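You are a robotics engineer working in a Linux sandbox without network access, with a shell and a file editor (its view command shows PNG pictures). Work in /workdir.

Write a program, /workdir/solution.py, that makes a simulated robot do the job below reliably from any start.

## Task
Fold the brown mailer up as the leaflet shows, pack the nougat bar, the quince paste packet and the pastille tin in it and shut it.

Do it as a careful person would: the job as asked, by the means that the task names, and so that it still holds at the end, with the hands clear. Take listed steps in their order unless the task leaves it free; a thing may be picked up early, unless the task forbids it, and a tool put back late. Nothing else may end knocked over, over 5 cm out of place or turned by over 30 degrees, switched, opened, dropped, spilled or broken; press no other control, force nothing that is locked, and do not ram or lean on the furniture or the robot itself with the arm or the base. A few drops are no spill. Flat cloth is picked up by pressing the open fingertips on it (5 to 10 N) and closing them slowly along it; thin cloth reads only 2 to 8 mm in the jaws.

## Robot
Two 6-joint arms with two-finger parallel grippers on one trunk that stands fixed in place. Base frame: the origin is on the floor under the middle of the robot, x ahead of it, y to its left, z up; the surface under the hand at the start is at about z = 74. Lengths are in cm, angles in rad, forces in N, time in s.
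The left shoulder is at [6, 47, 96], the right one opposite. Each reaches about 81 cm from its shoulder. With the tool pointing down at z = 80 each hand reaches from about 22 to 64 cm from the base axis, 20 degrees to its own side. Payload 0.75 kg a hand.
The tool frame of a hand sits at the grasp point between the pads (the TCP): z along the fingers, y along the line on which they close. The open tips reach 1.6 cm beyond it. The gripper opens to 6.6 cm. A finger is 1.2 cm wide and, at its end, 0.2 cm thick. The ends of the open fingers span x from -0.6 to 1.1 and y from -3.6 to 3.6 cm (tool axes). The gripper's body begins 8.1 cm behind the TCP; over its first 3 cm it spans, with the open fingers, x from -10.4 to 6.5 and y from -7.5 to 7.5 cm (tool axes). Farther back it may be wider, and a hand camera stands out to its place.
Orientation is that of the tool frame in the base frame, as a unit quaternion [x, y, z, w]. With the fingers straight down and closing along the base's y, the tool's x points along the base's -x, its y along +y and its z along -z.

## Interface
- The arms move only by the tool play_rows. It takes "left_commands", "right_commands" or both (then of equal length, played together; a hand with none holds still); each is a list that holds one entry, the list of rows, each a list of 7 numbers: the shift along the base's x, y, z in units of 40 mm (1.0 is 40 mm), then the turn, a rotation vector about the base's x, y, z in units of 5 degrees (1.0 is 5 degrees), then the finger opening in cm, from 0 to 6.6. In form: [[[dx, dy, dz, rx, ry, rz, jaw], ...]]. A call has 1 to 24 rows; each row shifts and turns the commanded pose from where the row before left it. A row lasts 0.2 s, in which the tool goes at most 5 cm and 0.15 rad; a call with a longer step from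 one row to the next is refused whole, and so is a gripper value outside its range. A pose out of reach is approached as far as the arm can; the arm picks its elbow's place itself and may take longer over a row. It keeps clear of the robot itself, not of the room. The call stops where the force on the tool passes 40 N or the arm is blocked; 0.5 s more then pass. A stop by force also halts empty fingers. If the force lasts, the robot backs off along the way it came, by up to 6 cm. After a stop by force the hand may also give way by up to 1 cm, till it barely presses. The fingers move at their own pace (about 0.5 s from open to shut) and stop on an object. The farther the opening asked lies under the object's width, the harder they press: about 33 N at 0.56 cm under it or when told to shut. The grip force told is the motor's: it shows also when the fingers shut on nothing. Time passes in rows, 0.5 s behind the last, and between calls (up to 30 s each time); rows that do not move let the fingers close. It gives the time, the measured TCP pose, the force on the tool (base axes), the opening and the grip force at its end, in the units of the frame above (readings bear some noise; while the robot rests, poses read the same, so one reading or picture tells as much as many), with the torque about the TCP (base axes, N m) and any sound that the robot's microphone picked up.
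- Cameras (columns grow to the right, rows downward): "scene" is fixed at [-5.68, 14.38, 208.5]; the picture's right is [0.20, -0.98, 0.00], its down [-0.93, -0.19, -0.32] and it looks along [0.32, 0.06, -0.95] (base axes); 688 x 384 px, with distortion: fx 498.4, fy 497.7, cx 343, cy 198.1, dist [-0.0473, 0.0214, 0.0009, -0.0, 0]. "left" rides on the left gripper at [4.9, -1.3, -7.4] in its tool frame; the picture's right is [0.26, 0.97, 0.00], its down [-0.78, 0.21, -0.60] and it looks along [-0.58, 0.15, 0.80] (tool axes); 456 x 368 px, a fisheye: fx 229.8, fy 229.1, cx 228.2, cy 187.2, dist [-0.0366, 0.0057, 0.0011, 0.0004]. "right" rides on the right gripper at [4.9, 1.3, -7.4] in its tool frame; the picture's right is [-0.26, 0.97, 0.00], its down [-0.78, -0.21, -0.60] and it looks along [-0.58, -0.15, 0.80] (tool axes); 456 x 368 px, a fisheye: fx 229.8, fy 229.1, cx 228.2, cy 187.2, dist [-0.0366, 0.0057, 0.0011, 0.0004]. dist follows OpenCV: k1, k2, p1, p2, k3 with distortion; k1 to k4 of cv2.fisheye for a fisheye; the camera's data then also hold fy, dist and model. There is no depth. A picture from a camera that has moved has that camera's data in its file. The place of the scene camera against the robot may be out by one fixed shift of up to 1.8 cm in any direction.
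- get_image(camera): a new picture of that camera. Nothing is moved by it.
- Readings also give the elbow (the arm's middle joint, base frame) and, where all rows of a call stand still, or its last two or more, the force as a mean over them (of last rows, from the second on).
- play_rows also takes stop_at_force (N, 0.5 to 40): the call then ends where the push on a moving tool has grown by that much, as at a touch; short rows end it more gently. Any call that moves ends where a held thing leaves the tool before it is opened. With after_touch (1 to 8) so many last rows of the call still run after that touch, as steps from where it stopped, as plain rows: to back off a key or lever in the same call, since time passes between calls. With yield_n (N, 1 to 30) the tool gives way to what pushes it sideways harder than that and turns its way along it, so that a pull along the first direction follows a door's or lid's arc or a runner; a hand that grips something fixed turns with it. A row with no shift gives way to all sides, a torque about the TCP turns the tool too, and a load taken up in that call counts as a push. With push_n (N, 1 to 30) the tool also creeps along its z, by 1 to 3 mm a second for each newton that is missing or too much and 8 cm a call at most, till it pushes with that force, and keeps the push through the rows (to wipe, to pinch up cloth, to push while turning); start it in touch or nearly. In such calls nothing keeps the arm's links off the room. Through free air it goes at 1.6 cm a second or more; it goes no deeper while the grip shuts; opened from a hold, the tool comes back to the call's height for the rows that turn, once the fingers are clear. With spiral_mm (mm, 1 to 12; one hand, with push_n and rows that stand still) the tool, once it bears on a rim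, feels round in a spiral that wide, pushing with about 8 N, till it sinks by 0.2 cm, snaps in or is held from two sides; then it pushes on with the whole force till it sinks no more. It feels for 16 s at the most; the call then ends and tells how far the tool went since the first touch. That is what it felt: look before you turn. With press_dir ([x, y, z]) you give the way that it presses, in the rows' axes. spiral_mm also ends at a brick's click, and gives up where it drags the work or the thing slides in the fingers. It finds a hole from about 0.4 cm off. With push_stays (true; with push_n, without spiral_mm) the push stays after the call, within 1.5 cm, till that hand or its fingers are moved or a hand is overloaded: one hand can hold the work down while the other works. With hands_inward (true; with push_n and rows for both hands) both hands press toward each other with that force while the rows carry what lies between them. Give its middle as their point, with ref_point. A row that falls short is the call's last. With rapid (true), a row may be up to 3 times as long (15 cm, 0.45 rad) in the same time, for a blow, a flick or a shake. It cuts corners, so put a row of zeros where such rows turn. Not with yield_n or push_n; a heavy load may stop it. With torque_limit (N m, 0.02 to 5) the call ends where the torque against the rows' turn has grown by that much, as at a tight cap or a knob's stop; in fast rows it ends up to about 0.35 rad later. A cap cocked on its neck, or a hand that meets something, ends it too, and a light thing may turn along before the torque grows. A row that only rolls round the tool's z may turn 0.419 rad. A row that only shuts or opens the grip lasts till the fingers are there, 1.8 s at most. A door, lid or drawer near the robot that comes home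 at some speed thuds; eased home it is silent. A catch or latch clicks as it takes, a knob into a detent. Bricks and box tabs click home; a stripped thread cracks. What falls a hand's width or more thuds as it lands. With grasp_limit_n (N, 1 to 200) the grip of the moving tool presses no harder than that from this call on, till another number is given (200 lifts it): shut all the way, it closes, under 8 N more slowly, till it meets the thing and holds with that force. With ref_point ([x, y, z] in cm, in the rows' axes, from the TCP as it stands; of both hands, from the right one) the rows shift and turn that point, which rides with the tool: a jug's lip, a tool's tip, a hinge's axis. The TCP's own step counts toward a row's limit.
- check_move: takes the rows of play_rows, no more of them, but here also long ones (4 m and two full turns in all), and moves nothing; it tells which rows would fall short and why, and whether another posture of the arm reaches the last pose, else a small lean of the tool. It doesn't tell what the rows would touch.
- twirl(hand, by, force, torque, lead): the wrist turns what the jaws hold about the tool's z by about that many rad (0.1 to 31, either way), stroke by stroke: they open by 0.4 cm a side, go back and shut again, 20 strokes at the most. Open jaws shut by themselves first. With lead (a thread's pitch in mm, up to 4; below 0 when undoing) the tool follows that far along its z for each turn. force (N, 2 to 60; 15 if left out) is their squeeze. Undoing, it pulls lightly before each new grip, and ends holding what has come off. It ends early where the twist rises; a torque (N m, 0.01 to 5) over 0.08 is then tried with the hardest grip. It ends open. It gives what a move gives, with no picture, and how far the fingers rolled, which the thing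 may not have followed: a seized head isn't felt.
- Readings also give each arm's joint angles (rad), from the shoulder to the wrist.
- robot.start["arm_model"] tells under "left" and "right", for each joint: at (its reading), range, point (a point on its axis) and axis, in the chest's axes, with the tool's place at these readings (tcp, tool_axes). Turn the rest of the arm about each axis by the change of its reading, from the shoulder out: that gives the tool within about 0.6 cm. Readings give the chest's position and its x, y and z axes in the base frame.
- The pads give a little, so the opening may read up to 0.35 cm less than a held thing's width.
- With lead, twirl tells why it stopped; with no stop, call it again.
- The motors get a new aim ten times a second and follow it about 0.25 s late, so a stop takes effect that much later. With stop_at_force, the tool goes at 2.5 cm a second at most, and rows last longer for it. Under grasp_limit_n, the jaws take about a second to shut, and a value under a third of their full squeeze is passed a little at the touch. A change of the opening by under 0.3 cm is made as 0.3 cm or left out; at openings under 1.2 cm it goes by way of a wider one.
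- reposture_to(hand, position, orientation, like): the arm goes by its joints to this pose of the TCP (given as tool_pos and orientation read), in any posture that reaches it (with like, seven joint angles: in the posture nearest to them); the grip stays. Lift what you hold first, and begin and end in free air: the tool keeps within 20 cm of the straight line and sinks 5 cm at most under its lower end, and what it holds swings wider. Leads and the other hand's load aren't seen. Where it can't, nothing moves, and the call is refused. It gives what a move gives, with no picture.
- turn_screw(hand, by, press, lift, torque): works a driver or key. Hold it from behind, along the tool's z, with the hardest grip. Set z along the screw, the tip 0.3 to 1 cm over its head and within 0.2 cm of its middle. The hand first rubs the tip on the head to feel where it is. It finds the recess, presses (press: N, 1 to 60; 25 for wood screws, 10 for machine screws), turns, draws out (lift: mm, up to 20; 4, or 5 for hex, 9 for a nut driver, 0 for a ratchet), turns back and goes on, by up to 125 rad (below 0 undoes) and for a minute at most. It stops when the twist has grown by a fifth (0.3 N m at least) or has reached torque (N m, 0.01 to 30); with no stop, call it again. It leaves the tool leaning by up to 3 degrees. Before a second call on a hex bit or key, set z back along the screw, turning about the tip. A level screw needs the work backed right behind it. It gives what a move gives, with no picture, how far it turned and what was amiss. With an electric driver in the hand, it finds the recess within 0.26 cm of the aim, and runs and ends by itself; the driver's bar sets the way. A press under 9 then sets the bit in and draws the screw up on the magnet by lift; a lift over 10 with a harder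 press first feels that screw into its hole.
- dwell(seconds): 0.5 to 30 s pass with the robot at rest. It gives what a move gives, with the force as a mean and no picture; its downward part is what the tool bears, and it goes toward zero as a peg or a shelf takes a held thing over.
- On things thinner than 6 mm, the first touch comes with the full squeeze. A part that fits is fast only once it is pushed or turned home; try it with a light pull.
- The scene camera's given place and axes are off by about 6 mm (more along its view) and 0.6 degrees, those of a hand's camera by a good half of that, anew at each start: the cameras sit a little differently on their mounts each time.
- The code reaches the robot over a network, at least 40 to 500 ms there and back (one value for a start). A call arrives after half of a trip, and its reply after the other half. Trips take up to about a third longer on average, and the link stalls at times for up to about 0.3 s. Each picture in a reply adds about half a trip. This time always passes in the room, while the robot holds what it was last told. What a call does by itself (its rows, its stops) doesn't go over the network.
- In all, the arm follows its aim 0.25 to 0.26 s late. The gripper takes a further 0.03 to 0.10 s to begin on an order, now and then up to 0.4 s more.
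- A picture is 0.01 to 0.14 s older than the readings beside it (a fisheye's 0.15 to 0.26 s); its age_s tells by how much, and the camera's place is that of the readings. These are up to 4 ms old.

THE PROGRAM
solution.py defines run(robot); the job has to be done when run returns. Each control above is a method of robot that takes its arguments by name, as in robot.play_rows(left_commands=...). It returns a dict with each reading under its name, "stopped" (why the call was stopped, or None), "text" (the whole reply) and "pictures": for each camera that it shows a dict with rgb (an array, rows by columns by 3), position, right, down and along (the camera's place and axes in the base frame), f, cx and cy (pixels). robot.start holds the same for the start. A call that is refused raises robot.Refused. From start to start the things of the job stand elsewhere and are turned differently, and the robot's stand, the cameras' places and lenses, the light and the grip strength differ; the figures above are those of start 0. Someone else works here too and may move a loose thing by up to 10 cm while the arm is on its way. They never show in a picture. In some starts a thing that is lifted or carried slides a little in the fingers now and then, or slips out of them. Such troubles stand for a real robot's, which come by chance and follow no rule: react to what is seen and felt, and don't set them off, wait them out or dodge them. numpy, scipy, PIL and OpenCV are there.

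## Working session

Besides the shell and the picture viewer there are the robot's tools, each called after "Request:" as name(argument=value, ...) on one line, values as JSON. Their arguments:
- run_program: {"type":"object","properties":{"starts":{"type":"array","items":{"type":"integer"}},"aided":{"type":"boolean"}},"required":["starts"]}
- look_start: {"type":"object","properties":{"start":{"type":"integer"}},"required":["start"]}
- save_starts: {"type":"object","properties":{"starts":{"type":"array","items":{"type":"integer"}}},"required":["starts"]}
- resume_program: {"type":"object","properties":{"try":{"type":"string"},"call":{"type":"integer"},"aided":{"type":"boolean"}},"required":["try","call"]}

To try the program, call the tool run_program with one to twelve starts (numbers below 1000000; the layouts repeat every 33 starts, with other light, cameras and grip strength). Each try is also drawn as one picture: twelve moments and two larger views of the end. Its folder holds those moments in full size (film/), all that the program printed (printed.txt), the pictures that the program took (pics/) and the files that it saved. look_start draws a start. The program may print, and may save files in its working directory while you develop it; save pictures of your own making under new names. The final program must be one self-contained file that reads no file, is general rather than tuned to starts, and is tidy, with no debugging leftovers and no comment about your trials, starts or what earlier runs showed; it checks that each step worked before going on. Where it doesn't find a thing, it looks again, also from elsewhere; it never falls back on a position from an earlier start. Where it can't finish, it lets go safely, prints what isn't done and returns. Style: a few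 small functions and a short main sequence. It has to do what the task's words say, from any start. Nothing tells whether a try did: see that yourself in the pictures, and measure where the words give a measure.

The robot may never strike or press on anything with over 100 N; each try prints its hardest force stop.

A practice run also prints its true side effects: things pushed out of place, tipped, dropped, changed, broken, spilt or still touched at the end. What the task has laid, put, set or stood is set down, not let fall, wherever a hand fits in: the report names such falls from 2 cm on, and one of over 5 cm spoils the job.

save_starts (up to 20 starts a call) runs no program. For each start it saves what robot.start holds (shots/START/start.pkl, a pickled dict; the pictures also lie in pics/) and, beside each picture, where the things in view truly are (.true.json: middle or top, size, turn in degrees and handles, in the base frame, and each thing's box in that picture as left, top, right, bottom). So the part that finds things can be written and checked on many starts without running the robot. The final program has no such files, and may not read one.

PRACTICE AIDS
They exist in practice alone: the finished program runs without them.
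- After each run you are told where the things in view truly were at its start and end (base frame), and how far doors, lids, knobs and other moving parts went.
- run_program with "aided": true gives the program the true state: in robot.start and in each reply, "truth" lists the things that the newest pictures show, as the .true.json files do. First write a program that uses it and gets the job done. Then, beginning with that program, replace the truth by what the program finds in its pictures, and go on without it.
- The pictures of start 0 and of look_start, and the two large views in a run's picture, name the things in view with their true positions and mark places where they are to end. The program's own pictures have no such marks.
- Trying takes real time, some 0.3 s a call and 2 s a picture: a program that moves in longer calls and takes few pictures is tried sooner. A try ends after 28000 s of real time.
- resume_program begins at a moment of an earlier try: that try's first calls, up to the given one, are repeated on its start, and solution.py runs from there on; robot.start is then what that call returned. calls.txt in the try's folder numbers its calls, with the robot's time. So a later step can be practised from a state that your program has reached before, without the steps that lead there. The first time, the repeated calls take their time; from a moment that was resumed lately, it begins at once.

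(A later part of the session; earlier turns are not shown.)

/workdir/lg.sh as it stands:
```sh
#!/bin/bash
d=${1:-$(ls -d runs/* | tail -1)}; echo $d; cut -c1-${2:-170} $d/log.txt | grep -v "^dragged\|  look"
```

```bash
cd /workdir && mkdir -p old/c16 && cp motion.py vision.py hands.py steps.py dev.py exp.py old/c16/; for s in 16; do ./lg.sh runs/042_start$s 170 | head -40; done; for s in 21 25; do ./lg.sh runs/042_start$s 150 | sed -n '/latch the right/,$p' | head -120; done
```

```text
runs/042_start16
== place 0 0
-- lay the blank out 0 0
calib [ 0.35 -0.48  0.   -0.38] [-1.13 -0.55  0.32  4.75 -1.64 -1.32] [-0.82 -0.47  0.52 -0.44  0.56 -3.52]
  good quince paste packet right [ 44.72 -15.71] 158 (array([ 44.7, -15.8]), 158, 0.2) [44.3, -15.2, 74.8] 159.0
gripped 4.42 r  
set True [48.3, -22.3, 74.8] [ 48.5  -23.    74.55] r e [ 0.3 -0.3  0.4]  
  drag 1.08 {'left': (14, 0), 'right': (14, 0)} [  27.15    9.28   74.   -114.31]
TEXT ["right hand out of reach, approached as far as the arm can: row 2 (row 2: the arm would meet the robot's body; short by 0.4 cm and 0.0 rad)"]
  STOP out of reach
  drag 1.08 {'left': (14, 0), 'right': (14, 0)} [  27.23    9.29   74.   -114.21]
TEXT ["right hand out of reach, approached as far as the arm can: row 2 (row 2: the arm would meet the robot's body; short by 0.5 cm and 0.0 rad)"]
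  STOP out of reach
  drag 1.08 {'left': (14, 0), 'right': (14, 0)} [  27.18    9.29   74.   -114.12]
TEXT ["right hand out of reach, approached as far as the arm can: row 2 (row 2: the arm would meet the robot's body; short by 0.4 cm and 0.0 rad)"]
  STOP out of reach
  drag 1.08 {'left': (14, 0), 'right': (14, 0)} [  27.21    9.24   74.   -114.16]
TEXT ["right hand out of reach, approached as far as the arm can: row 2 (row 2: the arm would meet the robot's body; short by 0.4 cm and 0.0 rad)"]
  STOP out of reach
  drag 1.08 {'left': (14, 0), 'right': (14, 0)} [  27.23    9.19   74.   -114.23]
TEXT ["right hand out of reach, approached as far as the arm can: row 2 (row 2: the arm would meet the robot's body; short by 0.4 cm and 0.0 rad)"]
  STOP out of reach
  drag 1.08 {'left': (14, 0), 'right': (14, 0)} [  27.23    8.72   74.   -114.29]
TEXT ["right hand out of reach, approached as far as the arm can: row 2 (row 2: the arm would meet the robot's body; short by 0.5 cm and 0.0 rad)"]
  STOP out of reach
fault r e [-0.3  0.1 -0.9]  
out r e [0.1 0.3 0.5]  
lay the blank out: the mailer does not slide into place
-- lay the blank out 1 117
calib [ 0.19 -0.52  0.   -0.4 ] [-1.04 -0.65  0.53  4.85 -1.8  -1.19] [-0.78 -0.54  0.62 -0.4   0.53 -3.62]
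  drag 1.08 {'left': (14, 0), 'right': (14, 0)} [  27.08    8.62   74.   -114.37]
TEXT ["right hand out of reach, approached as far as the arm can: row 2 (row 2: the arm would meet the robot's body; short by 0.5 cm and 0.0 rad)"]
  STOP out of reach
  drag 1.08 {'left': (14, 0), 'right': (14, 0)} [  27.05    8.42   74.   -114.28]
TEXT ["right hand out of reach, approached as far as the arm can: row 2 (row 2: the arm would meet the robot's body; short by 0.4 cm and 0.0 rad)"]
  STOP out of reach
  drag 1.08 {'left': (14, 0), 'right': (14, 0)} [  26.97    8.36   74.   -114.1 ]
TEXT ["right hand out of reach, approached as far as the arm can: row 2 (row 2: the arm would meet the robot's body; short by 0.4 cm and 0.0 rad)"]
  STOP out of reach
  drag 1.08 {'left': (14, 0), 'right': (14, 0)} [  27.03    8.31   74.   -114.16]
-- latch the right wall 0 357
front held r F [ 4. -5. 13.]  F=92
upright l e [ 0.4  0.  -0.2] F [-6. 14. -2.] box[-0.   0.4  0.4] Lw=12 B=92 lid=-29
rolled 3.53 z3.1 r  Ro=88 F=88 Rt=75 Ri=77
  STOP stopped in row 3 (right hand): the held thing left the tool; the commanded pose is now the
near 1.22 z3.0 r  Rt=69 Ri=110
wiped 0.89 z2.8 r e [0.2 0.3 0.4] F [-5.  6. 22.]  Rt=70 Ri=110
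turned 1.39 z2.7 r e [-0.1  0.3  0.5] F [14. -5. 18.]  Rt=73 Ri=107
off 3.17 z8.8 r e [-0.  -0.  -0.5]  Ro=51 Rt=40 Ri=64
pressed 0.0 z6.6 r F [ 3. -4. 24.]  Ro=40 Rfe=96 Rt=45 Rbe=95 Ri=78
rolled 3.3 z2.7 r  Ro=88 Rfe=90 Rt=59 Rbe=89 Ri=94
near 1.06 z2.8 r  Rt=67 Ri=113
wiped 0.92 z2.3 r F [-8.  6. 17.]  Rt=68 Ri=112
turned 1.49 z2.1 r F [11. -5. 16.]  Rt=74 Ri=106
off 3.2 z8.4 r e [ 0.3  0.1 -1. ]  F=85 Rt=72 Ri=107
TEXT ['heard: click, click']
pressed 0.0 z6.5 r F [-2.  1. 20.]  Rt=85 Ri=96
out r  F=88
== left 306 482
-- fold the left ears 0 482
steady 0.82 r F [-14.  12.  18.]  Lw=1 lid=-41
steady 0.82 r F [-16.   9.  17.]  
ear l box[-0.2  0.6  1.3] Lbe=163 B=90
ear l e [ 0.6  0.6 -0.6] box[ 0.2  0.7 -0.7] Lbe=84 Lfe=157
out l  Lfe=82
-- raise the left wall 0 532
swung l e [ 0.2  0.1 -0.4]  Li=36 Lbe=87 Lt=9 Lo=63 Lfe=87
pushed l e [ 0.7  0.2 -0.5]  Li=21 Lbe=90 Lt=1 Lo=90 Lfe=90
out l  Lo=42
-- latch the left wall 0 553
rolled 3.43 z3.0 l  Li=51 Lt=98 Lo=89
near 2.11 z3.4 l e [-0.6  0.1  0.3] box[ 0.   0.4 -1.1] Li=65 Lt=97
wiped 2.21 z3.0 l e [-0.5  0.   0.6] F [-11.   6.  20.]  Li=65 Lt=97
turned 1.42 z2.7 l e [-0.2  0.1  0.5] F [ 5. -4. 19.]  Li=104 Lt=76
off 3.2 z8.6 l e [ 0.4  0.1 -0.8] box[ 0.   0.4 -1.1] Li=101 Lt=78
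TEXT ['heard: click, click']
pressed 0.0 z6.3 l e [ 0.2 -0.4  0. ] F [ 3. -2. 23.] box[ 0.   0.4 -1.1] Li=86 Lt=94
out l  
== near 380 590
-- draw the tray near 0 590
out r  
== pack 395 602
  good nougat bar left [25.04 48.82] 93 (array([25.18, 49.02]), 93, 0.2) [25.4, 48.2, 74.8] 92.0
TEXT ["left hand out of reach, approached as far as the arm can: row 6 (row 6: the arm would meet the robot's body; short by 0.3 cm and 0.0 rad)"]
  STOP out of reach
a move was stopped: out of reach
  good nougat bar left [25.16 48.99] 93 (array([25.14, 49.02]), 93, 0.2) [25.4, 48.2, 74.8] 92.0
TEXT ["left hand out of reach, approached as far as the arm can: row 6 (row 6: the arm would meet the robot's body; short by 0.4 cm and 0.0 rad)"]
  STOP out of reach
a move was stopped: out of reach
  good nougat bar left [25.15 48.99] 93 (array([25.17, 49.02]), 93, 0.2) [25.4, 48.2, 74.8] 92.0
TEXT ["left hand out of reach, approached as far as the arm can: row 6 (row 6: the arm would meet the robot's body; short by 0.5 cm and 0.0 rad)"]
  STOP out of reach
a move was stopped: out of reach
  good nougat bar left [25.17 48.99] 93 (array([25.12, 49.09]), 93, 0.2) [25.4, 48.2, 74.8] 92.0
TEXT ["left hand out of reach, approached as far as the arm can: row 6 (row 6: the arm would meet the robot's body; short by 0.3 cm and 0.0 rad)"]
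  STOP out of reach
a move was stopped: out of reach
  good nougat bar left [25.15 48.99] 93 (array([25.17, 49.03]), 93, 0.2) [25.4, 48.2, 74.8] 92.0
TEXT ["left hand out of reach, approached as far as the arm can: row 6 (row 6: the arm would meet the robot's body; short by 0.3 cm and 0.0 rad)"]
  STOP out of reach
a move was stopped: out of reach
  good nougat bar left [25.16 49.  ] 93 (array([25.15, 49.04]), 93, 0.2) [25.4, 48.2, 74.8] 92.0
TEXT ["left hand out of reach, approached as far as the arm can: row 6 (row 6: the arm would meet the robot's body; short by 0.4 cm and 0.0 rad)"]
  STOP out of reach
a move was stopped: out of reach
FAILED could not carry the nougat bar
failed r  
time 681.7
-- latch the right wall 0 554
front held r F [ 7. -6. 14.]  F=92
upright l  B=92 lid=-32 Lw=15
rolled 3.42 z3.0 r  Ro=88 Rt=78 Ri=76 F=89
near 1.24 z2.8 r  Rt=70 Ri=110
wiped 0.88 z2.7 r F [-6.  3. 23.]  Rt=72 Ri=109
TEXT ['heard: click, click']
turned 1.44 z2.6 r e [-0.2  0.2  0.4] F [14. -8. 20.]  Rt=80 Ri=101
off 3.22 z8.3 r e [ 0.4  0.3 -1.1]  Rt=78 Ri=101
pressed 0.0 z6.5 r F [ 5. -8. 25.]  Rt=94 Ri=86
out r  
== left 369 664
-- fold the left ears 0 664
steady 0.84 r F [-13.  10.  16.]  lid=-41 Lw=4
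steady 0.84 r F [-14.   9.  18.]  
ear l box[-0.2  0.5  1.9] B=90 Lbe=162
ear l e [ 0.5  0.5 -0.6] box[ 0.2  0.6 -0.1] Lbe=86 Lfe=158
out l  Lfe=84
-- raise the left wall 0 722
swung l e [ 0.3  0.2 -0.5]  Li=34 Lt=9 Lo=62
pushed l e [ 0.5  0.2 -0.5]  Li=20 Lt=1 Lo=90 Lbe=90 Lfe=90
out l e [0.2 0.5 0.1]  Lo=43
-- latch the left wall 0 746
rolled 3.42 z3.0 l  Li=51 Lt=98 Lo=89
near 2.12 z3.3 l e [-0.7  0.1  0.2]  Li=65 Lt=97
wiped 2.26 z2.9 l e [-0.6 -0.   0.5] F [-5.  1. 19.]  Li=66 Lt=96
turned 1.4 z2.7 l e [-0.3  0.1  0.5] F [10. -7. 20.]  Li=102 Lt=78
off 3.18 z8.5 l e [ 0.3  0.2 -0.9]  Li=99 Lt=80
pressed 0.0 z6.4 l F [-1.  1. 21.]  Li=86 Lt=94
rolled 3.4 z2.7 l e [ 0.2 -0.  -0.4]  Li=86 Lt=93
near 1.18 z2.9 l  Li=87 Lt=93
wiped 1.0 z2.0 l e [-0.1 -0.2 -0.4]  Li=87 Lt=93
turned 1.54 z1.7 l e [-0.3 -0.3 -0.5]  Li=86 Lt=94
off 3.24 z8.4 l e [ 0.2  0.1 -0.9]  Li=87 Lt=92
pressed 0.0 z6.5 l F [ 2.  2. 24.]  Li=86 Lt=94
rolled 3.4 z2.7 l e [ 0.4  0.1 -0.4]  Li=86 Lt=93
near 1.26 z2.8 l  Li=87 Lt=93
wiped 0.92 z2.5 l F [-9.  6. 16.]  Li=88 Lt=93
turned 1.4 z2.4 l e [-0.4 -0.   0.2] F [11. -7. 18.]  Li=86 Lt=94
off 3.2 z8.4 l e [ 0.4  0.2 -0.9]  Li=87 Lt=92
pressed 0.0 z6.5 l F [ 3. -6. 22.]  Li=86 Lt=94
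fault l  
out l  
latch the left wall: the tabs do not click
-- latch the left wall 1 886
steady 0.84 r F [-17.  10.  18.]  
rolled 3.4 z2.8 l e [ 0.4  0.2 -0.3] box[ 0.1  0.4 -0.8] Li=86 Lt=93
near 1.26 z3.0 l box[ 0.2  0.4 -0.8] Li=87 Lt=93
wiped 0.9 z2.7 l F [-11.   5.  20.] box[ 0.3  0.4 -0.8] Li=87 Lt=93
turned 1.32 z2.6 l e [-0.6  0.   0.4] F [ 8. -7. 18.] box[ 0.3  0.4 -0.8] Li=86 Lt=94
off 3.2 z8.5 l e [ 0.4  0.3 -0.9] box[ 0.2  0.5 -0.8] Li=87 Lt=93
pressed 0.0 z6.5 l F [ 2. -2. 24.] box[0.2 0.5 0.2] Li=86 Lt=94
rolled 3.36 z2.7 l e [ 0.4  0.2 -0.4] box[0.2 0.5 0.2] Li=86 Lt=93
near 1.32 z2.9 l box[ 0.2  0.5 -0.8] Li=87 Lt=93
wiped 0.96 z2.4 l F [-12.   6.  16.] box[ 0.3  0.5 -0.8] Li=87 Lt=93
turned 1.4 z2.2 l e [-0.6 -0.1  0. ] F [ 4. -4. 15.] box[ 0.3  0.5 -0.8] Li=86 Lt=94
off 3.2 z8.4 l e [ 0.4  0.3 -0.9] box[ 0.3  0.5 -0.8] Li=87 Lt=93
pressed 0.0 z6.5 l F [ 5. -6. 25.] box[ 0.3  0.5 -0.8] Li=86 Lt=94
rolled 3.4 z2.7 l e [ 0.3  0.1 -0.4] box[ 0.3  0.5 -0.8] Li=86 Lt=93
near 1.32 z2.9 l box[ 0.3  0.5 -0.8] Li=87 Lt=93
wiped 0.92 z2.6 l F [-9.  5. 16.] box[ 0.3  0.5 -0.8] Li=87 Lt=93
turned 1.36 z2.5 l e [-0.6 -0.   0.3] F [ 8. -7. 18.] box[ 0.3  0.5 -0.8] Li=86 Lt=94
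off 3.24 z8.4 l e [ 0.4  0.3 -1. ] box[0.3 0.5 0.2] Li=87 Lt=93
pressed 0.0 z6.6 l F [ 1. -1. 24.] box[0.3 0.5 0.2] Li=86 Lt=94
fault l box[0.3 0.5 0.2] 
out l  
latch the left wall: the tabs do not click
-- latch the left wall 2 1036
steady 0.84 r F [-17.  10.  20.]  
rolled 3.38 z2.7 l e [ 0.3  0.2 -0.4] box[ 0.1  0.4 -1. ] Li=86 Lt=93
near 1.26 z2.9 l box[0.1 0.4 0. ] Li=88 Lt=93
wiped 0.9 z2.6 l F [-12.   7.  21.] box[ 0.2  0.4 -1. ] Li=88 Lt=93
turned 1.4 z2.5 l e [-0.6  0.   0.3] F [ 7. -6. 18.] box[ 0.2  0.4 -1. ] Li=86 Lt=94
off 3.18 z8.4 l e [ 0.4  0.3 -0.9] box[0.2 0.5 0. ] Li=87 Lt=92
pressed 0.0 z6.5 l F [ 1. -3. 23.] box[0.2 0.5 0. ] Li=86 Lt=94
rolled 3.4 z2.6 l e [ 0.4  0.1 -0.4] box[0.2 0.5 0. ] Li=86 Lt=93
near 1.3 z2.9 l box[0.2 0.5 0. ] Li=87 Lt=93
wiped 0.98 z2.4 l F [-13.   5.  15.] box[ 0.3  0.5 -1. ] Li=87 Lt=93
turned 1.42 z2.1 l e [-0.6 -0.1 -0.1] F [ 5. -4. 14.] box[ 0.3  0.5 -1. ] Li=86 Lt=94
off 3.2 z8.5 l e [ 0.4  0.2 -0.9] box[0.2 0.5 0. ] Li=87 Lt=92
pressed 0.0 z6.6 l F [ 2. -2. 23.] box[0.2 0.5 0. ] Li=86 Lt=94
rolled 3.4 z2.7 l e [ 0.4  0.1 -0.3] box[0.2 0.5 0. ] Li=86 Lt=93
near 1.28 z2.8 l box[0.2 0.5 0. ] Li=87 Lt=93
wiped 0.92 z2.6 l F [-11.   5.  17.] box[0.3 0.5 0. ] Li=87 Lt=93
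turned 1.34 z2.5 l e [-0.6  0.   0.3] F [ 7. -5. 16.] box[0.3 0.5 0. ] Li=86 Lt=94
off 3.22 z8.4 l e [ 0.3  0.3 -0.9] box[0.2 0.5 0. ] Li=87 Lt=92
pressed 0.0 z6.6 l e [ 0.2 -0.4  0.3] F [ 6. -8. 26.] box[0.2 0.5 0. ] Li=86 Lt=94
fault l box[0.2 0.5 0. ] 
out l  lid=-44
latch the left wall: the tabs do not click
FAILED could not latch the left wall
failed r  
time 1186.2
```

View /workdir/runs/042_start19/film.png

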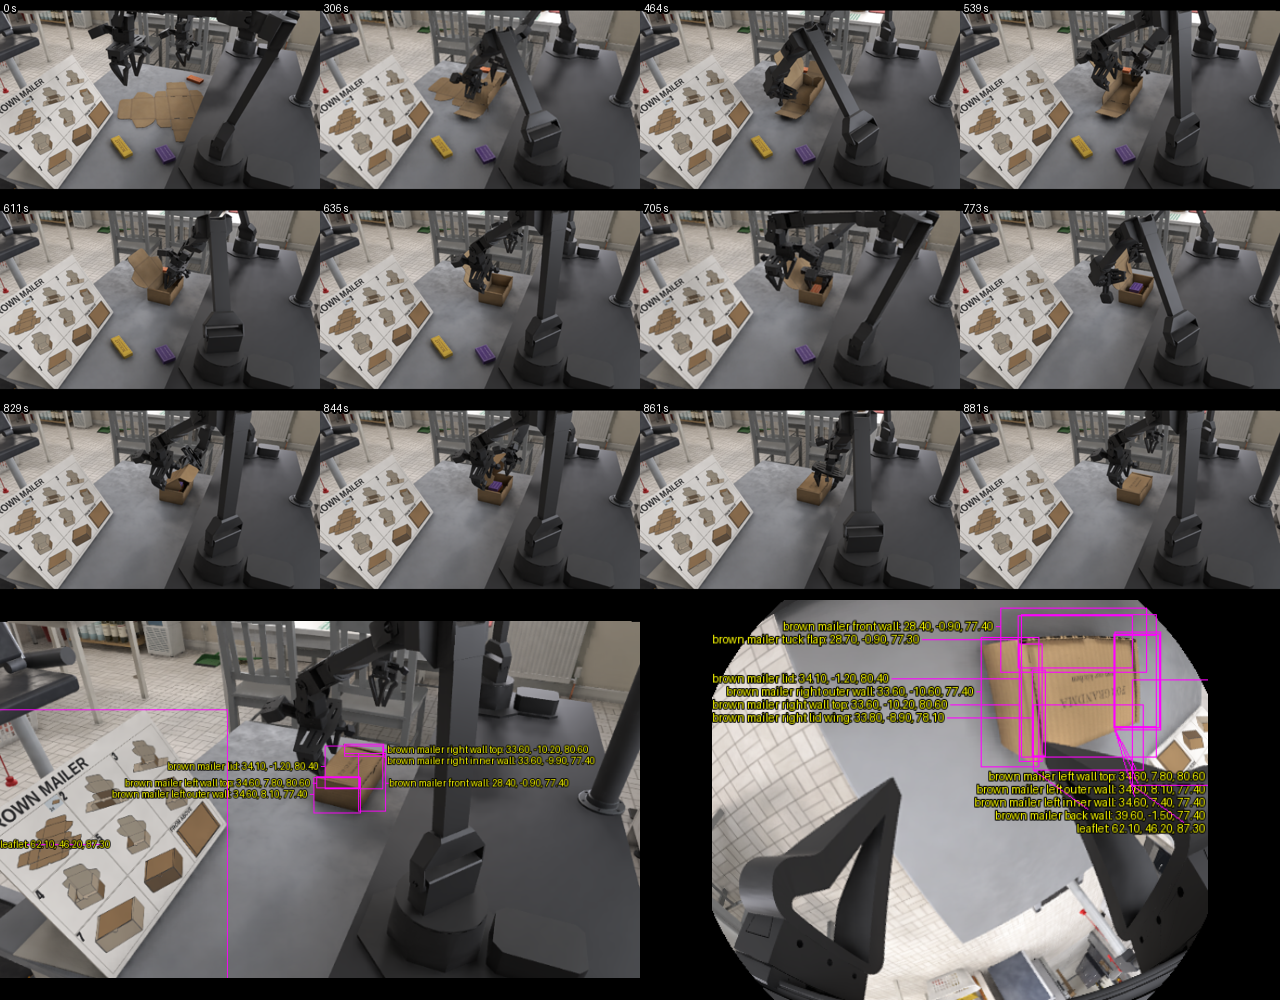

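```bash
cd /workdir && for s in 17 18 19 20 21 22 23 24 25 27 28; do echo "=== $s"; cut -c1-175 runs/042_start$s/log.txt | grep -v "^calib\|^out\|^runs\|^== \|^-- .* 0 \|shut jaw\|^gripped [34]\|^set True\|  look\|^rolled\|^near\|^wiped\|^turned\|^off\|^pressed\|^swung\|^pushed\|^steady\|^front\|^upright\|^pinch\|^back max\|^ear\|  good\|   top\|^wing\|^tuck\|^lid\|^forward\|^wedged\|^home\|^packed\|^DONE\|^fault\|not far\|click, click" | sed 's/^  drag.*/drag/; s/TEXT \["\(.*\) hand out of reach, approached as far as the arm can/OOR \1/; s/the force on the tool passed.*//' | tr '\n' ';' | cut -c1-700; echo; done
```

```text
=== 17
drag;drag;drag;  STOP stopped in row 3 (right hand): ;crease the front wall: a move was stopped: stopped in row 3 (right hand): ;-- crease the front wall 1 227;drag;drag;time 897.7;

=== 18
drag;drag;drag;-- fold the right ears 1 328;drag;  STOP stopped in row 19 (right hand): ;-- fold the right ears 2 367;drag;  STOP stopped in row 3 (left hand): the held thing left the tool; the commanded pose is now the ;time 934.8;

=== 19
drag;drag;drag;drag;drag;drag;-- crease the front wall 1 234;drag;drag;time 880.3;

=== 20
drag;  STOP stopped in row 2 (left hand): the held thing left the tool; the commanded pose is now the ;drag;  STOP stopped in row 2 (right hand): the held thing left the tool; the commanded pose is now the;drag;drag;  STOP stopped in row 3 (right hand): the held thing left the tool; the commanded pose is now the;  STOP stopped in row 3 (left hand): the held thing left the tool; the commanded pose is now the ;time 880.6;

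=== 21
drag;drag;drag;drag;  STOP stopped in row 3 (right hand): the held thing left the tool; the commanded pose is now the;OOR left: row 6 (row 6: the arm would meet the robot's body; short by 0.3 cm and 0.0 rad)"];  STOP out of reach;a move was stopped: out of reach;OOR left: row 6 (row 6: the arm would meet the robot's body; short by 0.4 cm and 0.0 rad)"];  STOP out of reach;a move was stopped: out of reach;OOR left: row 6 (row 6: the arm would meet the robot's body; short by 0.5 cm and 0.0 rad)"];  STOP out of reach;a move was stopped: out of reach;OOR left: row 6 (row 6: the arm would meet the robot's body; short by 0.3 cm and 0.0 rad)"];  STOP out of reach;a move was stopped: out of reach;OO

=== 22
drag;  STOP stopped in row 2 (left hand): the held thing left the tool; the commanded pose is now the ;drag;  STOP stopped in row 3 (right hand): ;  LOST [-3.92  6.21 -0.    6.6 ];crease the front wall: a move was stopped: stopped in row 3 (right hand): ;-- crease the front wall 1 238;drag;drag;drag;  STOP stopped in row 3 (right hand): the held thing left the tool; the commanded pose is now the;time 1025.2;

=== 23
drag;drag;drag;drag;drag;drag;  STOP stopped in row 20 (right hand): ;-- crease the front wall 1 246;drag;drag;time 948.9;

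=== 24
drag;drag;drag;drag;  STOP stopped in row 2 (right hand): the held thing left the tool; the commanded pose is now the;  STOP stopped in row 3 (left hand): the held thing left the tool; the commanded pose is now the ;time 841.0;

=== 25
drag;drag;  STOP stopped in row 2 (left hand): the held thing left the tool; the commanded pose is now the ;drag;drag;  STOP stopped in row 3 (right hand): ;crease the front wall: a move was stopped: stopped in row 3 (right hand): ;-- crease the front wall 1 258;drag;-- fold the right ears 1 443;drag;-- fold the right ears 2 487;drag;latch the left wall: the tabs do not click;-- latch the left wall 1 886;latch the left wall: the tabs do not click;-- latch the left wall 2 1036;latch the left wall: the tabs do not click;FAILED could not latch the left wall;failed r  ;time 1186.2;

=== 27
set False [35.1, -21.7, 74.8] [ 48.5  -23.    74.55] r e [ 0.2 -0.  -0.5] F [-5. 16. -3.]  ;the quince paste packet is not in the fingers;drag;drag;drag;  STOP stopped in row 20 (right hand): ;-- fold the right ears 1 433;drag;  STOP stopped in row 3 (right hand): the held thing left the tool; the commanded pose is now the;time 1044.9;

=== 28
drag;drag;  STOP stopped in row 2 (left hand): the held thing left the tool; the commanded pose is now the ;drag;  STOP stopped in row 19 (right hand): ;  LOST [-0.07  0.82  0.    0.39];-- fold the right ears 1 358;drag;gripped 0.04 l  ;set False [42.5, 46.4, 74.8] [33.86 -0.57 78.02] l F [-1. 14. -2.]  ;the pastille tin is not in the fingers;time 924.1;
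```

```bash
cd /workdir && for s in 17 18 19 20 22 23 24 27 28; do echo "=== $s"; cut -c1-175 runs/042_start$s/log.txt | sed -n '/latch the right/,/== near/p' | grep "^rolled\|^near\|^wiped\|^turned\|^off\|^pressed\|click\|^-- latch" | sed 's/ [rl] .*\]//; s/ [rl]  / /; s/[LR][fb]e=[-0-9]*//g; s/-- latch the \(.\).*/\n  \1:/; s/TEXT.*/CLICK/; s/ z[0-9.]*//; s/^\([a-z]\)[a-z]* /\1/; s/  */ /g; s/ [LR]\([oti]\)=/ \1/g' | tr '\n' '|' | sed 's/|  \([rl]\):/\n\1:/g' | cut -c1-520; echo; done
```

```text
=== 17
| r:|r3.42 o88 t78 i75|n1.18 t69 i109|w0.99 t71 i109|t1.63 t77 i103|o3.23 t2 F=87 t75 i104|CLICK|p0.0 t94 i86|| l:|r3.3 o89 t98 i54|n1.34 t70 i103|w1.15 t70 i109|CLICK|t1.54 t82 i98|o3.17 t82 i97|p0.0 t94 i86|

=== 18
| r:|r3.42 t78 i73 o88 F=89|n1.18 t69 i109|w0.87 t71 i109|CLICK|t1.4 t80 i101|o3.19 t79 i101|p0.0 t92 i88|| l:|r3.36 i54 t98 o89|n2.16 i65 t97|w2.27 i66 t96|t1.48 i110 t70|o3.25 i60 t55 o51 |p0.0 i76 t44 o48 |r3.28 i83 t72 o88 |n1.12 i108 t70|CLICK|w0.95 i100 t81|t1.48 i97 t84|o3.22 i96 t83|p0.0 i86 t94|

=== 19
| r:|r3.42 o88 t78 F=88 i76|n1.27 t69 i110|w0.88 t70 i111|t1.4 t76 i104|o3.15 t74 i105|CLICK|p0.0 t94 i86|| l:|r3.38 o89 t98 i52|n1.35 t70 i103|w1.35 t70 i106|CLICK|t1.6 t81 i100|o3.25 t81 i99|p0.0 t94 i86|

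=== 20
| r:|r3.39 o88 t78 F=88 i75|n1.32 t68 i108|w0.96 t74 i106|CLICK|t1.41 t80 i100|o3.21 t79 i100|p0.0 t92 i88|| l:|r3.27 o89 t98 i52|n2.07 t97 i65|w2.19 t96 i66|t2.37 t88 i75|o3.15 o51 t58 i57|p0.0 o54 t44 i76|r3.42 o88 t72 i85|n1.32 t69 i110|CLICK|w0.93 t80 i100|t1.38 t83 i97|o3.15 t83 i96|p0.0 t94 i86|

=== 22
| r:|r3.53 o88 F=89 t78 i74|n1.05 t69 i110|w0.9 t77 i104|CLICK|t1.39 t80 i100|o3.17 t79 i100|p0.0 t94 i86|| l:|r3.4 o89 i53 t98|n1.34 i103 t70|w1.39 i103 t71|CLICK|t1.41 i99 t81|o3.19 i98 t81|p0.0 i86 t95|

=== 23
| r:|r3.52 o88 t79 i71 F=89|n1.41 t72 i101|w1.44 t71 i104|CLICK|t1.66 t80 i101|o3.17 t78 i101 Lw=18|p0.0 t89 i90 Lw=14|| l:|r3.42 i54 o89 t98|n2.18 i68 t95|w2.27 i69 t94|t1.5 i103 t77|o3.23 i100 t80|CLICK|p0.0 i86 t94|

=== 24
| r:|r3.39 o88 t78 i73 F=86|n0.95 t70 i110|w0.9 t78 i102|CLICK|t1.4 t81 i100|o3.19 t80 i100|p0.0 t94 i87|| l:|r3.36 i52 t98 o89|n2.1 i65 t97|w2.21 i66 t96|t2.49 i75 t88 |o3.22 i58 t55 o51 |p0.0 i76 t44 |r3.36 i86 t71 o88|n1.18 i110 t69|CLICK|w1.01 i100 t80|t1.43 i97 t84|o3.22 F=89 i96 t83|p0.0 i86 t94|

=== 27
| r:|r3.3 o88 t77 i79 F=89|n1.3 t70 i109 |w0.9 t71 i109|t1.48 t74 i106|o3.16 t72 i107 F=85|CLICK|p0.0 t94 i86|| l:|r3.28 i51 t98 o89|n2.16 i64 t97|w2.28 i65 t97|t1.46 i101 t79|CLICK|o3.22 i100 t80|p0.0 i86 t94|

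=== 28
| r:|r3.38 i76 t77 o88 F=88|n0.97 i110 t70|w0.9 i107 t73|CLICK|t1.44 i100 t80|o3.24 i100 t79 |p0.0 i86 t94|| l:|r3.28 t98 i54 o89|n1.8 t82 i85|w1.84 t81 i88|CLICK|t1.4 t84 i97|o3.17 t84 i95|p0.0 t94 i86|
```

```bash
cd /workdir && for s in 17 22 25 23; do echo "=== $s"; ./lg.sh runs/042_start$s 130 | sed -n '/crease the front wall 0/,/front 95/p' | head -9; done; for s in 18 25 27 28; do echo "=== $s";  ./lg.sh runs/042_start$s 130 | sed -n '/front max/,/raise the right/p' | grep -v "^==\|^steady\|^pinch\|not far"; done
```

```text
=== 17
-- crease the front wall 0 188
   shut jaw 6.3 out -0.19 z 0.16 F [ 6. -7. 13.] box[-0.8  0.1 -0.4] 
   top 12 26 jaw 6.14 out -2.15 z 4.43 F [ 14. -11.  29.] box[-0.8  0.2 -1.4] F=42
  STOP stopped in row 3 (right hand): the force on the tool passed its limit at 40 N (the reading
fault r box[-0.2  1.1  2.6]t12 F=12 Lfe=10 Lo=12 Lbe=11
out r  Lfe=-0 Lo=0 Lbe=-0
crease the front wall: a move was stopped: stopped in row 3 (right hand): the force on the tool passed its limit at 40 N (the read
-- crease the front wall 1 227
  drag 1.08 {'left': (14, 0), 'right': (14, 0)} [ 38.47   0.68  74.   -96.93]
=== 22
-- crease the front wall 0 193
   shut jaw 6.3 out 0.00 z 0.23 F [-2. -5. 13.]  
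   top 12 26 jaw 6.13 out -2.06 z 4.54 F [ 14. -14.  32.]  F=42
  STOP stopped in row 3 (right hand): the force on the tool passed its limit at 40 N (the reading
fault r box[0.3 1.3 3.2]t9 F=15 Lo=9 Lfe=8 Lbe=9
  LOST [-3.92  6.21 -0.    6.6 ]
out r e [ 0.  -0.   0.4] t2 Ro=3 Lo=1 Lfe=1 Lbe=1
crease the front wall: a move was stopped: stopped in row 3 (right hand): the force on the tool passed its limit at 40 N (the read
-- crease the front wall 1 238
=== 25
-- crease the front wall 0 214
   shut jaw 6.32 out -0.27 z 0.14 F [-6. -0. 11.]  
   top 12 26 jaw 6.08 out -2.01 z 4.39 F [ 14. -16.  33.] box[-0.   0.2 -2. ] F=41
  STOP stopped in row 3 (right hand): the force on the tool passed its limit at 40 N (the reading
fault r box[0.4 1.  2. ]t12 F=13 Lo=12 Lbe=11 Lfe=10
out r e [-0.1  0.1  0.4]  Lo=0 Lbe=1 Lfe=1
crease the front wall: a move was stopped: stopped in row 3 (right hand): the force on the tool passed its limit at 40 N (the read
-- crease the front wall 1 258
   shut jaw 6.32 out -0.18 z 0.14 F [-4. -2. 15.]  
=== 23
-- crease the front wall 0 201
  drag 1.08 {'left': (14, 0), 'right': (14, 0)} [ 38.62   2.49  74.   -91.99]
   shut jaw 6.27 out -0.15 z -0.03 F [ 6. -9. 10.] box[-1.2 -0.1 -1.1] 
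  STOP stopped in row 20 (right hand): the force on the tool passed its limit at 40 N (the readin
   top 12 26 jaw 5.98 out -1.36 z 3.03 F [-7.  7.  2.] box[-1.3  0.  -1.1] F=7
out r e [0.1 0.  0.5]  
crease the front wall: not far enough
-- crease the front wall 1 246
  drag 1.08 {'left': (14, 0), 'right': (14, 0)} [ 39.53   0.72  74.   -92.57]
=== 18
front max 155 r e [-0.6 -0.7  0.5] F [ 2. -5. 16.]  Rfe=-28 F=147 Lfe=-28
out r e [-0.4  0.1  0.5]  Rfe=-19 F=89 Lfe=-19
-- fold the back wall 0 245
back max r  Rw=8 B=132 lid=-77
out r e [0.1 0.1 0.5]  Rw=2 B=72 lid=-40
-- fold the right ears 0 297
ear r  Rbe=169 B=66
ear r e [ 0.4 -0.  -0.6] box[ -1.7  -1.4 -14.1] Rbe=87 Rfe=2 F=89
out r  
-- fold the right ears 1 328
  drag 1.08 {'left': (14, 0), 'right': (14, 0)} [ 40.4    3.37  74.   -79.94]
  STOP stopped in row 19 (right hand): the force on the tool passed its limit at 43 N (the readin
ear r box[ -1.8  -1.5 -13.4] Rfe=21 F=96
out r  Rfe=3 F=89
-- fold the right ears 2 367
  drag 1.08 {'left': (14, 0), 'right': (14, 0)} [ 40.31   2.14  74.   -78.88]
ear r e [ 0.5  0.1 -0.5]  Rfe=172 F=78
out r e [-0.   0.3  0.4]  Rfe=89
-- raise the right wall 0 405
=== 25
front max 153 r e [-0.4 -1.1  0.3] F [ 3. -9. 15.]  Rfe=-25 F=146 Lfe=-25
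out r e [-0.2 -0.1  0.6]  Rfe=-16 F=88 Lfe=-16
-- fold the back wall 0 339
back max r box[0.3 0.1 1.7] B=135 Rw=7 lid=-81
out r  B=73 Rw=2 lid=-42
-- fold the right ears 0 395
  drag 1.08 {'left': (14, 0), 'right': (14, 0)} [ 38.09   0.85  74.   -96.9 ]
ear r  Rbe=172 B=64
ear r e [ 0.2 -0.  -0.7] box[ -1.9  -1.3 -15.5] Rbe=91 Rfe=3 F=88
out r  
-- fold the right ears 1 443
  drag 1.08 {'left': (14, 0), 'right': (14, 0)} [ 40.42   2.73  74.   -77.71]
ear r e [ 0.4 -0.2 -0.9] box[ -1.7  -1.3 -13.9] Rfe=8
out r  
-- fold the right ears 2 487
  drag 1.08 {'left': (14, 0), 'right': (14, 0)} [ 40.45   2.02  74.   -78.18]
ear r e [ 0.4  0.2 -0.4]  Rfe=170 F=79
out r e [-0.   0.5  0.4]  Rfe=90
-- raise the right wall 0 530
=== 27
front max 155 r e [-0.7 -0.8  0.8] F [ 3. -9. 16.]  Rfe=-27 F=146 Lfe=-27
out r e [-0.1 -0.   0.7]  Rfe=-19 F=89 Lfe=-19
-- fold the back wall 0 336
back max r box[0.2 0.2 1.8] B=134 lid=-80 Rw=7
out r  B=73 lid=-42 Rw=2
-- fold the right ears 0 394
ear r  Rbe=164 B=57
  STOP stopped in row 20 (right hand): the force on the tool passed its limit at 40 N (the readin
ear r box[ -1.7  -1.5 -13.9] Rfe=20 Ri=15 F=96 Rbe=87
out r  Rfe=9 F=89 B=60
-- fold the right ears 1 433
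  drag 1.08 {'left': (14, 0), 'right': (14, 0)} [ 39.77   1.62  74.   -80.24]
ear r e [ 0.4  0.1 -0.4]  Rfe=172 F=77
out r  Rfe=93
-- raise the right wall 0 478
=== 28
front max 153 r e [-0.3 -1.   0.4] F [ 0. -7. 17.]  Rfe=-26 Lfe=-26 F=146
out r e [-0.3  0.1  0.7]  Rfe=-16 Lfe=-16 F=88
-- fold the back wall 0 270
back max r box[0.2 0.1 1.8] Rw=7 B=135 lid=-82
out r  Rw=2 B=74 lid=-42
-- fold the right ears 0 323
ear r  Rbe=172 B=69
  STOP stopped in row 19 (right hand): the force on the tool passed its limit at 40 N (the readin
ear r box[ -1.9  -1.3 -14.3] Rbe=90 Rfe=19 F=97
  LOST [-0.07  0.82  0.    0.39]
out r  Rfe=3 F=88
-- fold the right ears 1 358
  drag 1.08 {'left': (14, 0), 'right': (14, 0)} [ 40.05   2.57  74.   -81.89]
ear r e [0.7 1.5 0. ] F [-1. 14. -4.] box[-0.8 -0.6 -6.9] Rfe=172 F=69
out r  Rfe=92
-- raise the right wall 0 397
```

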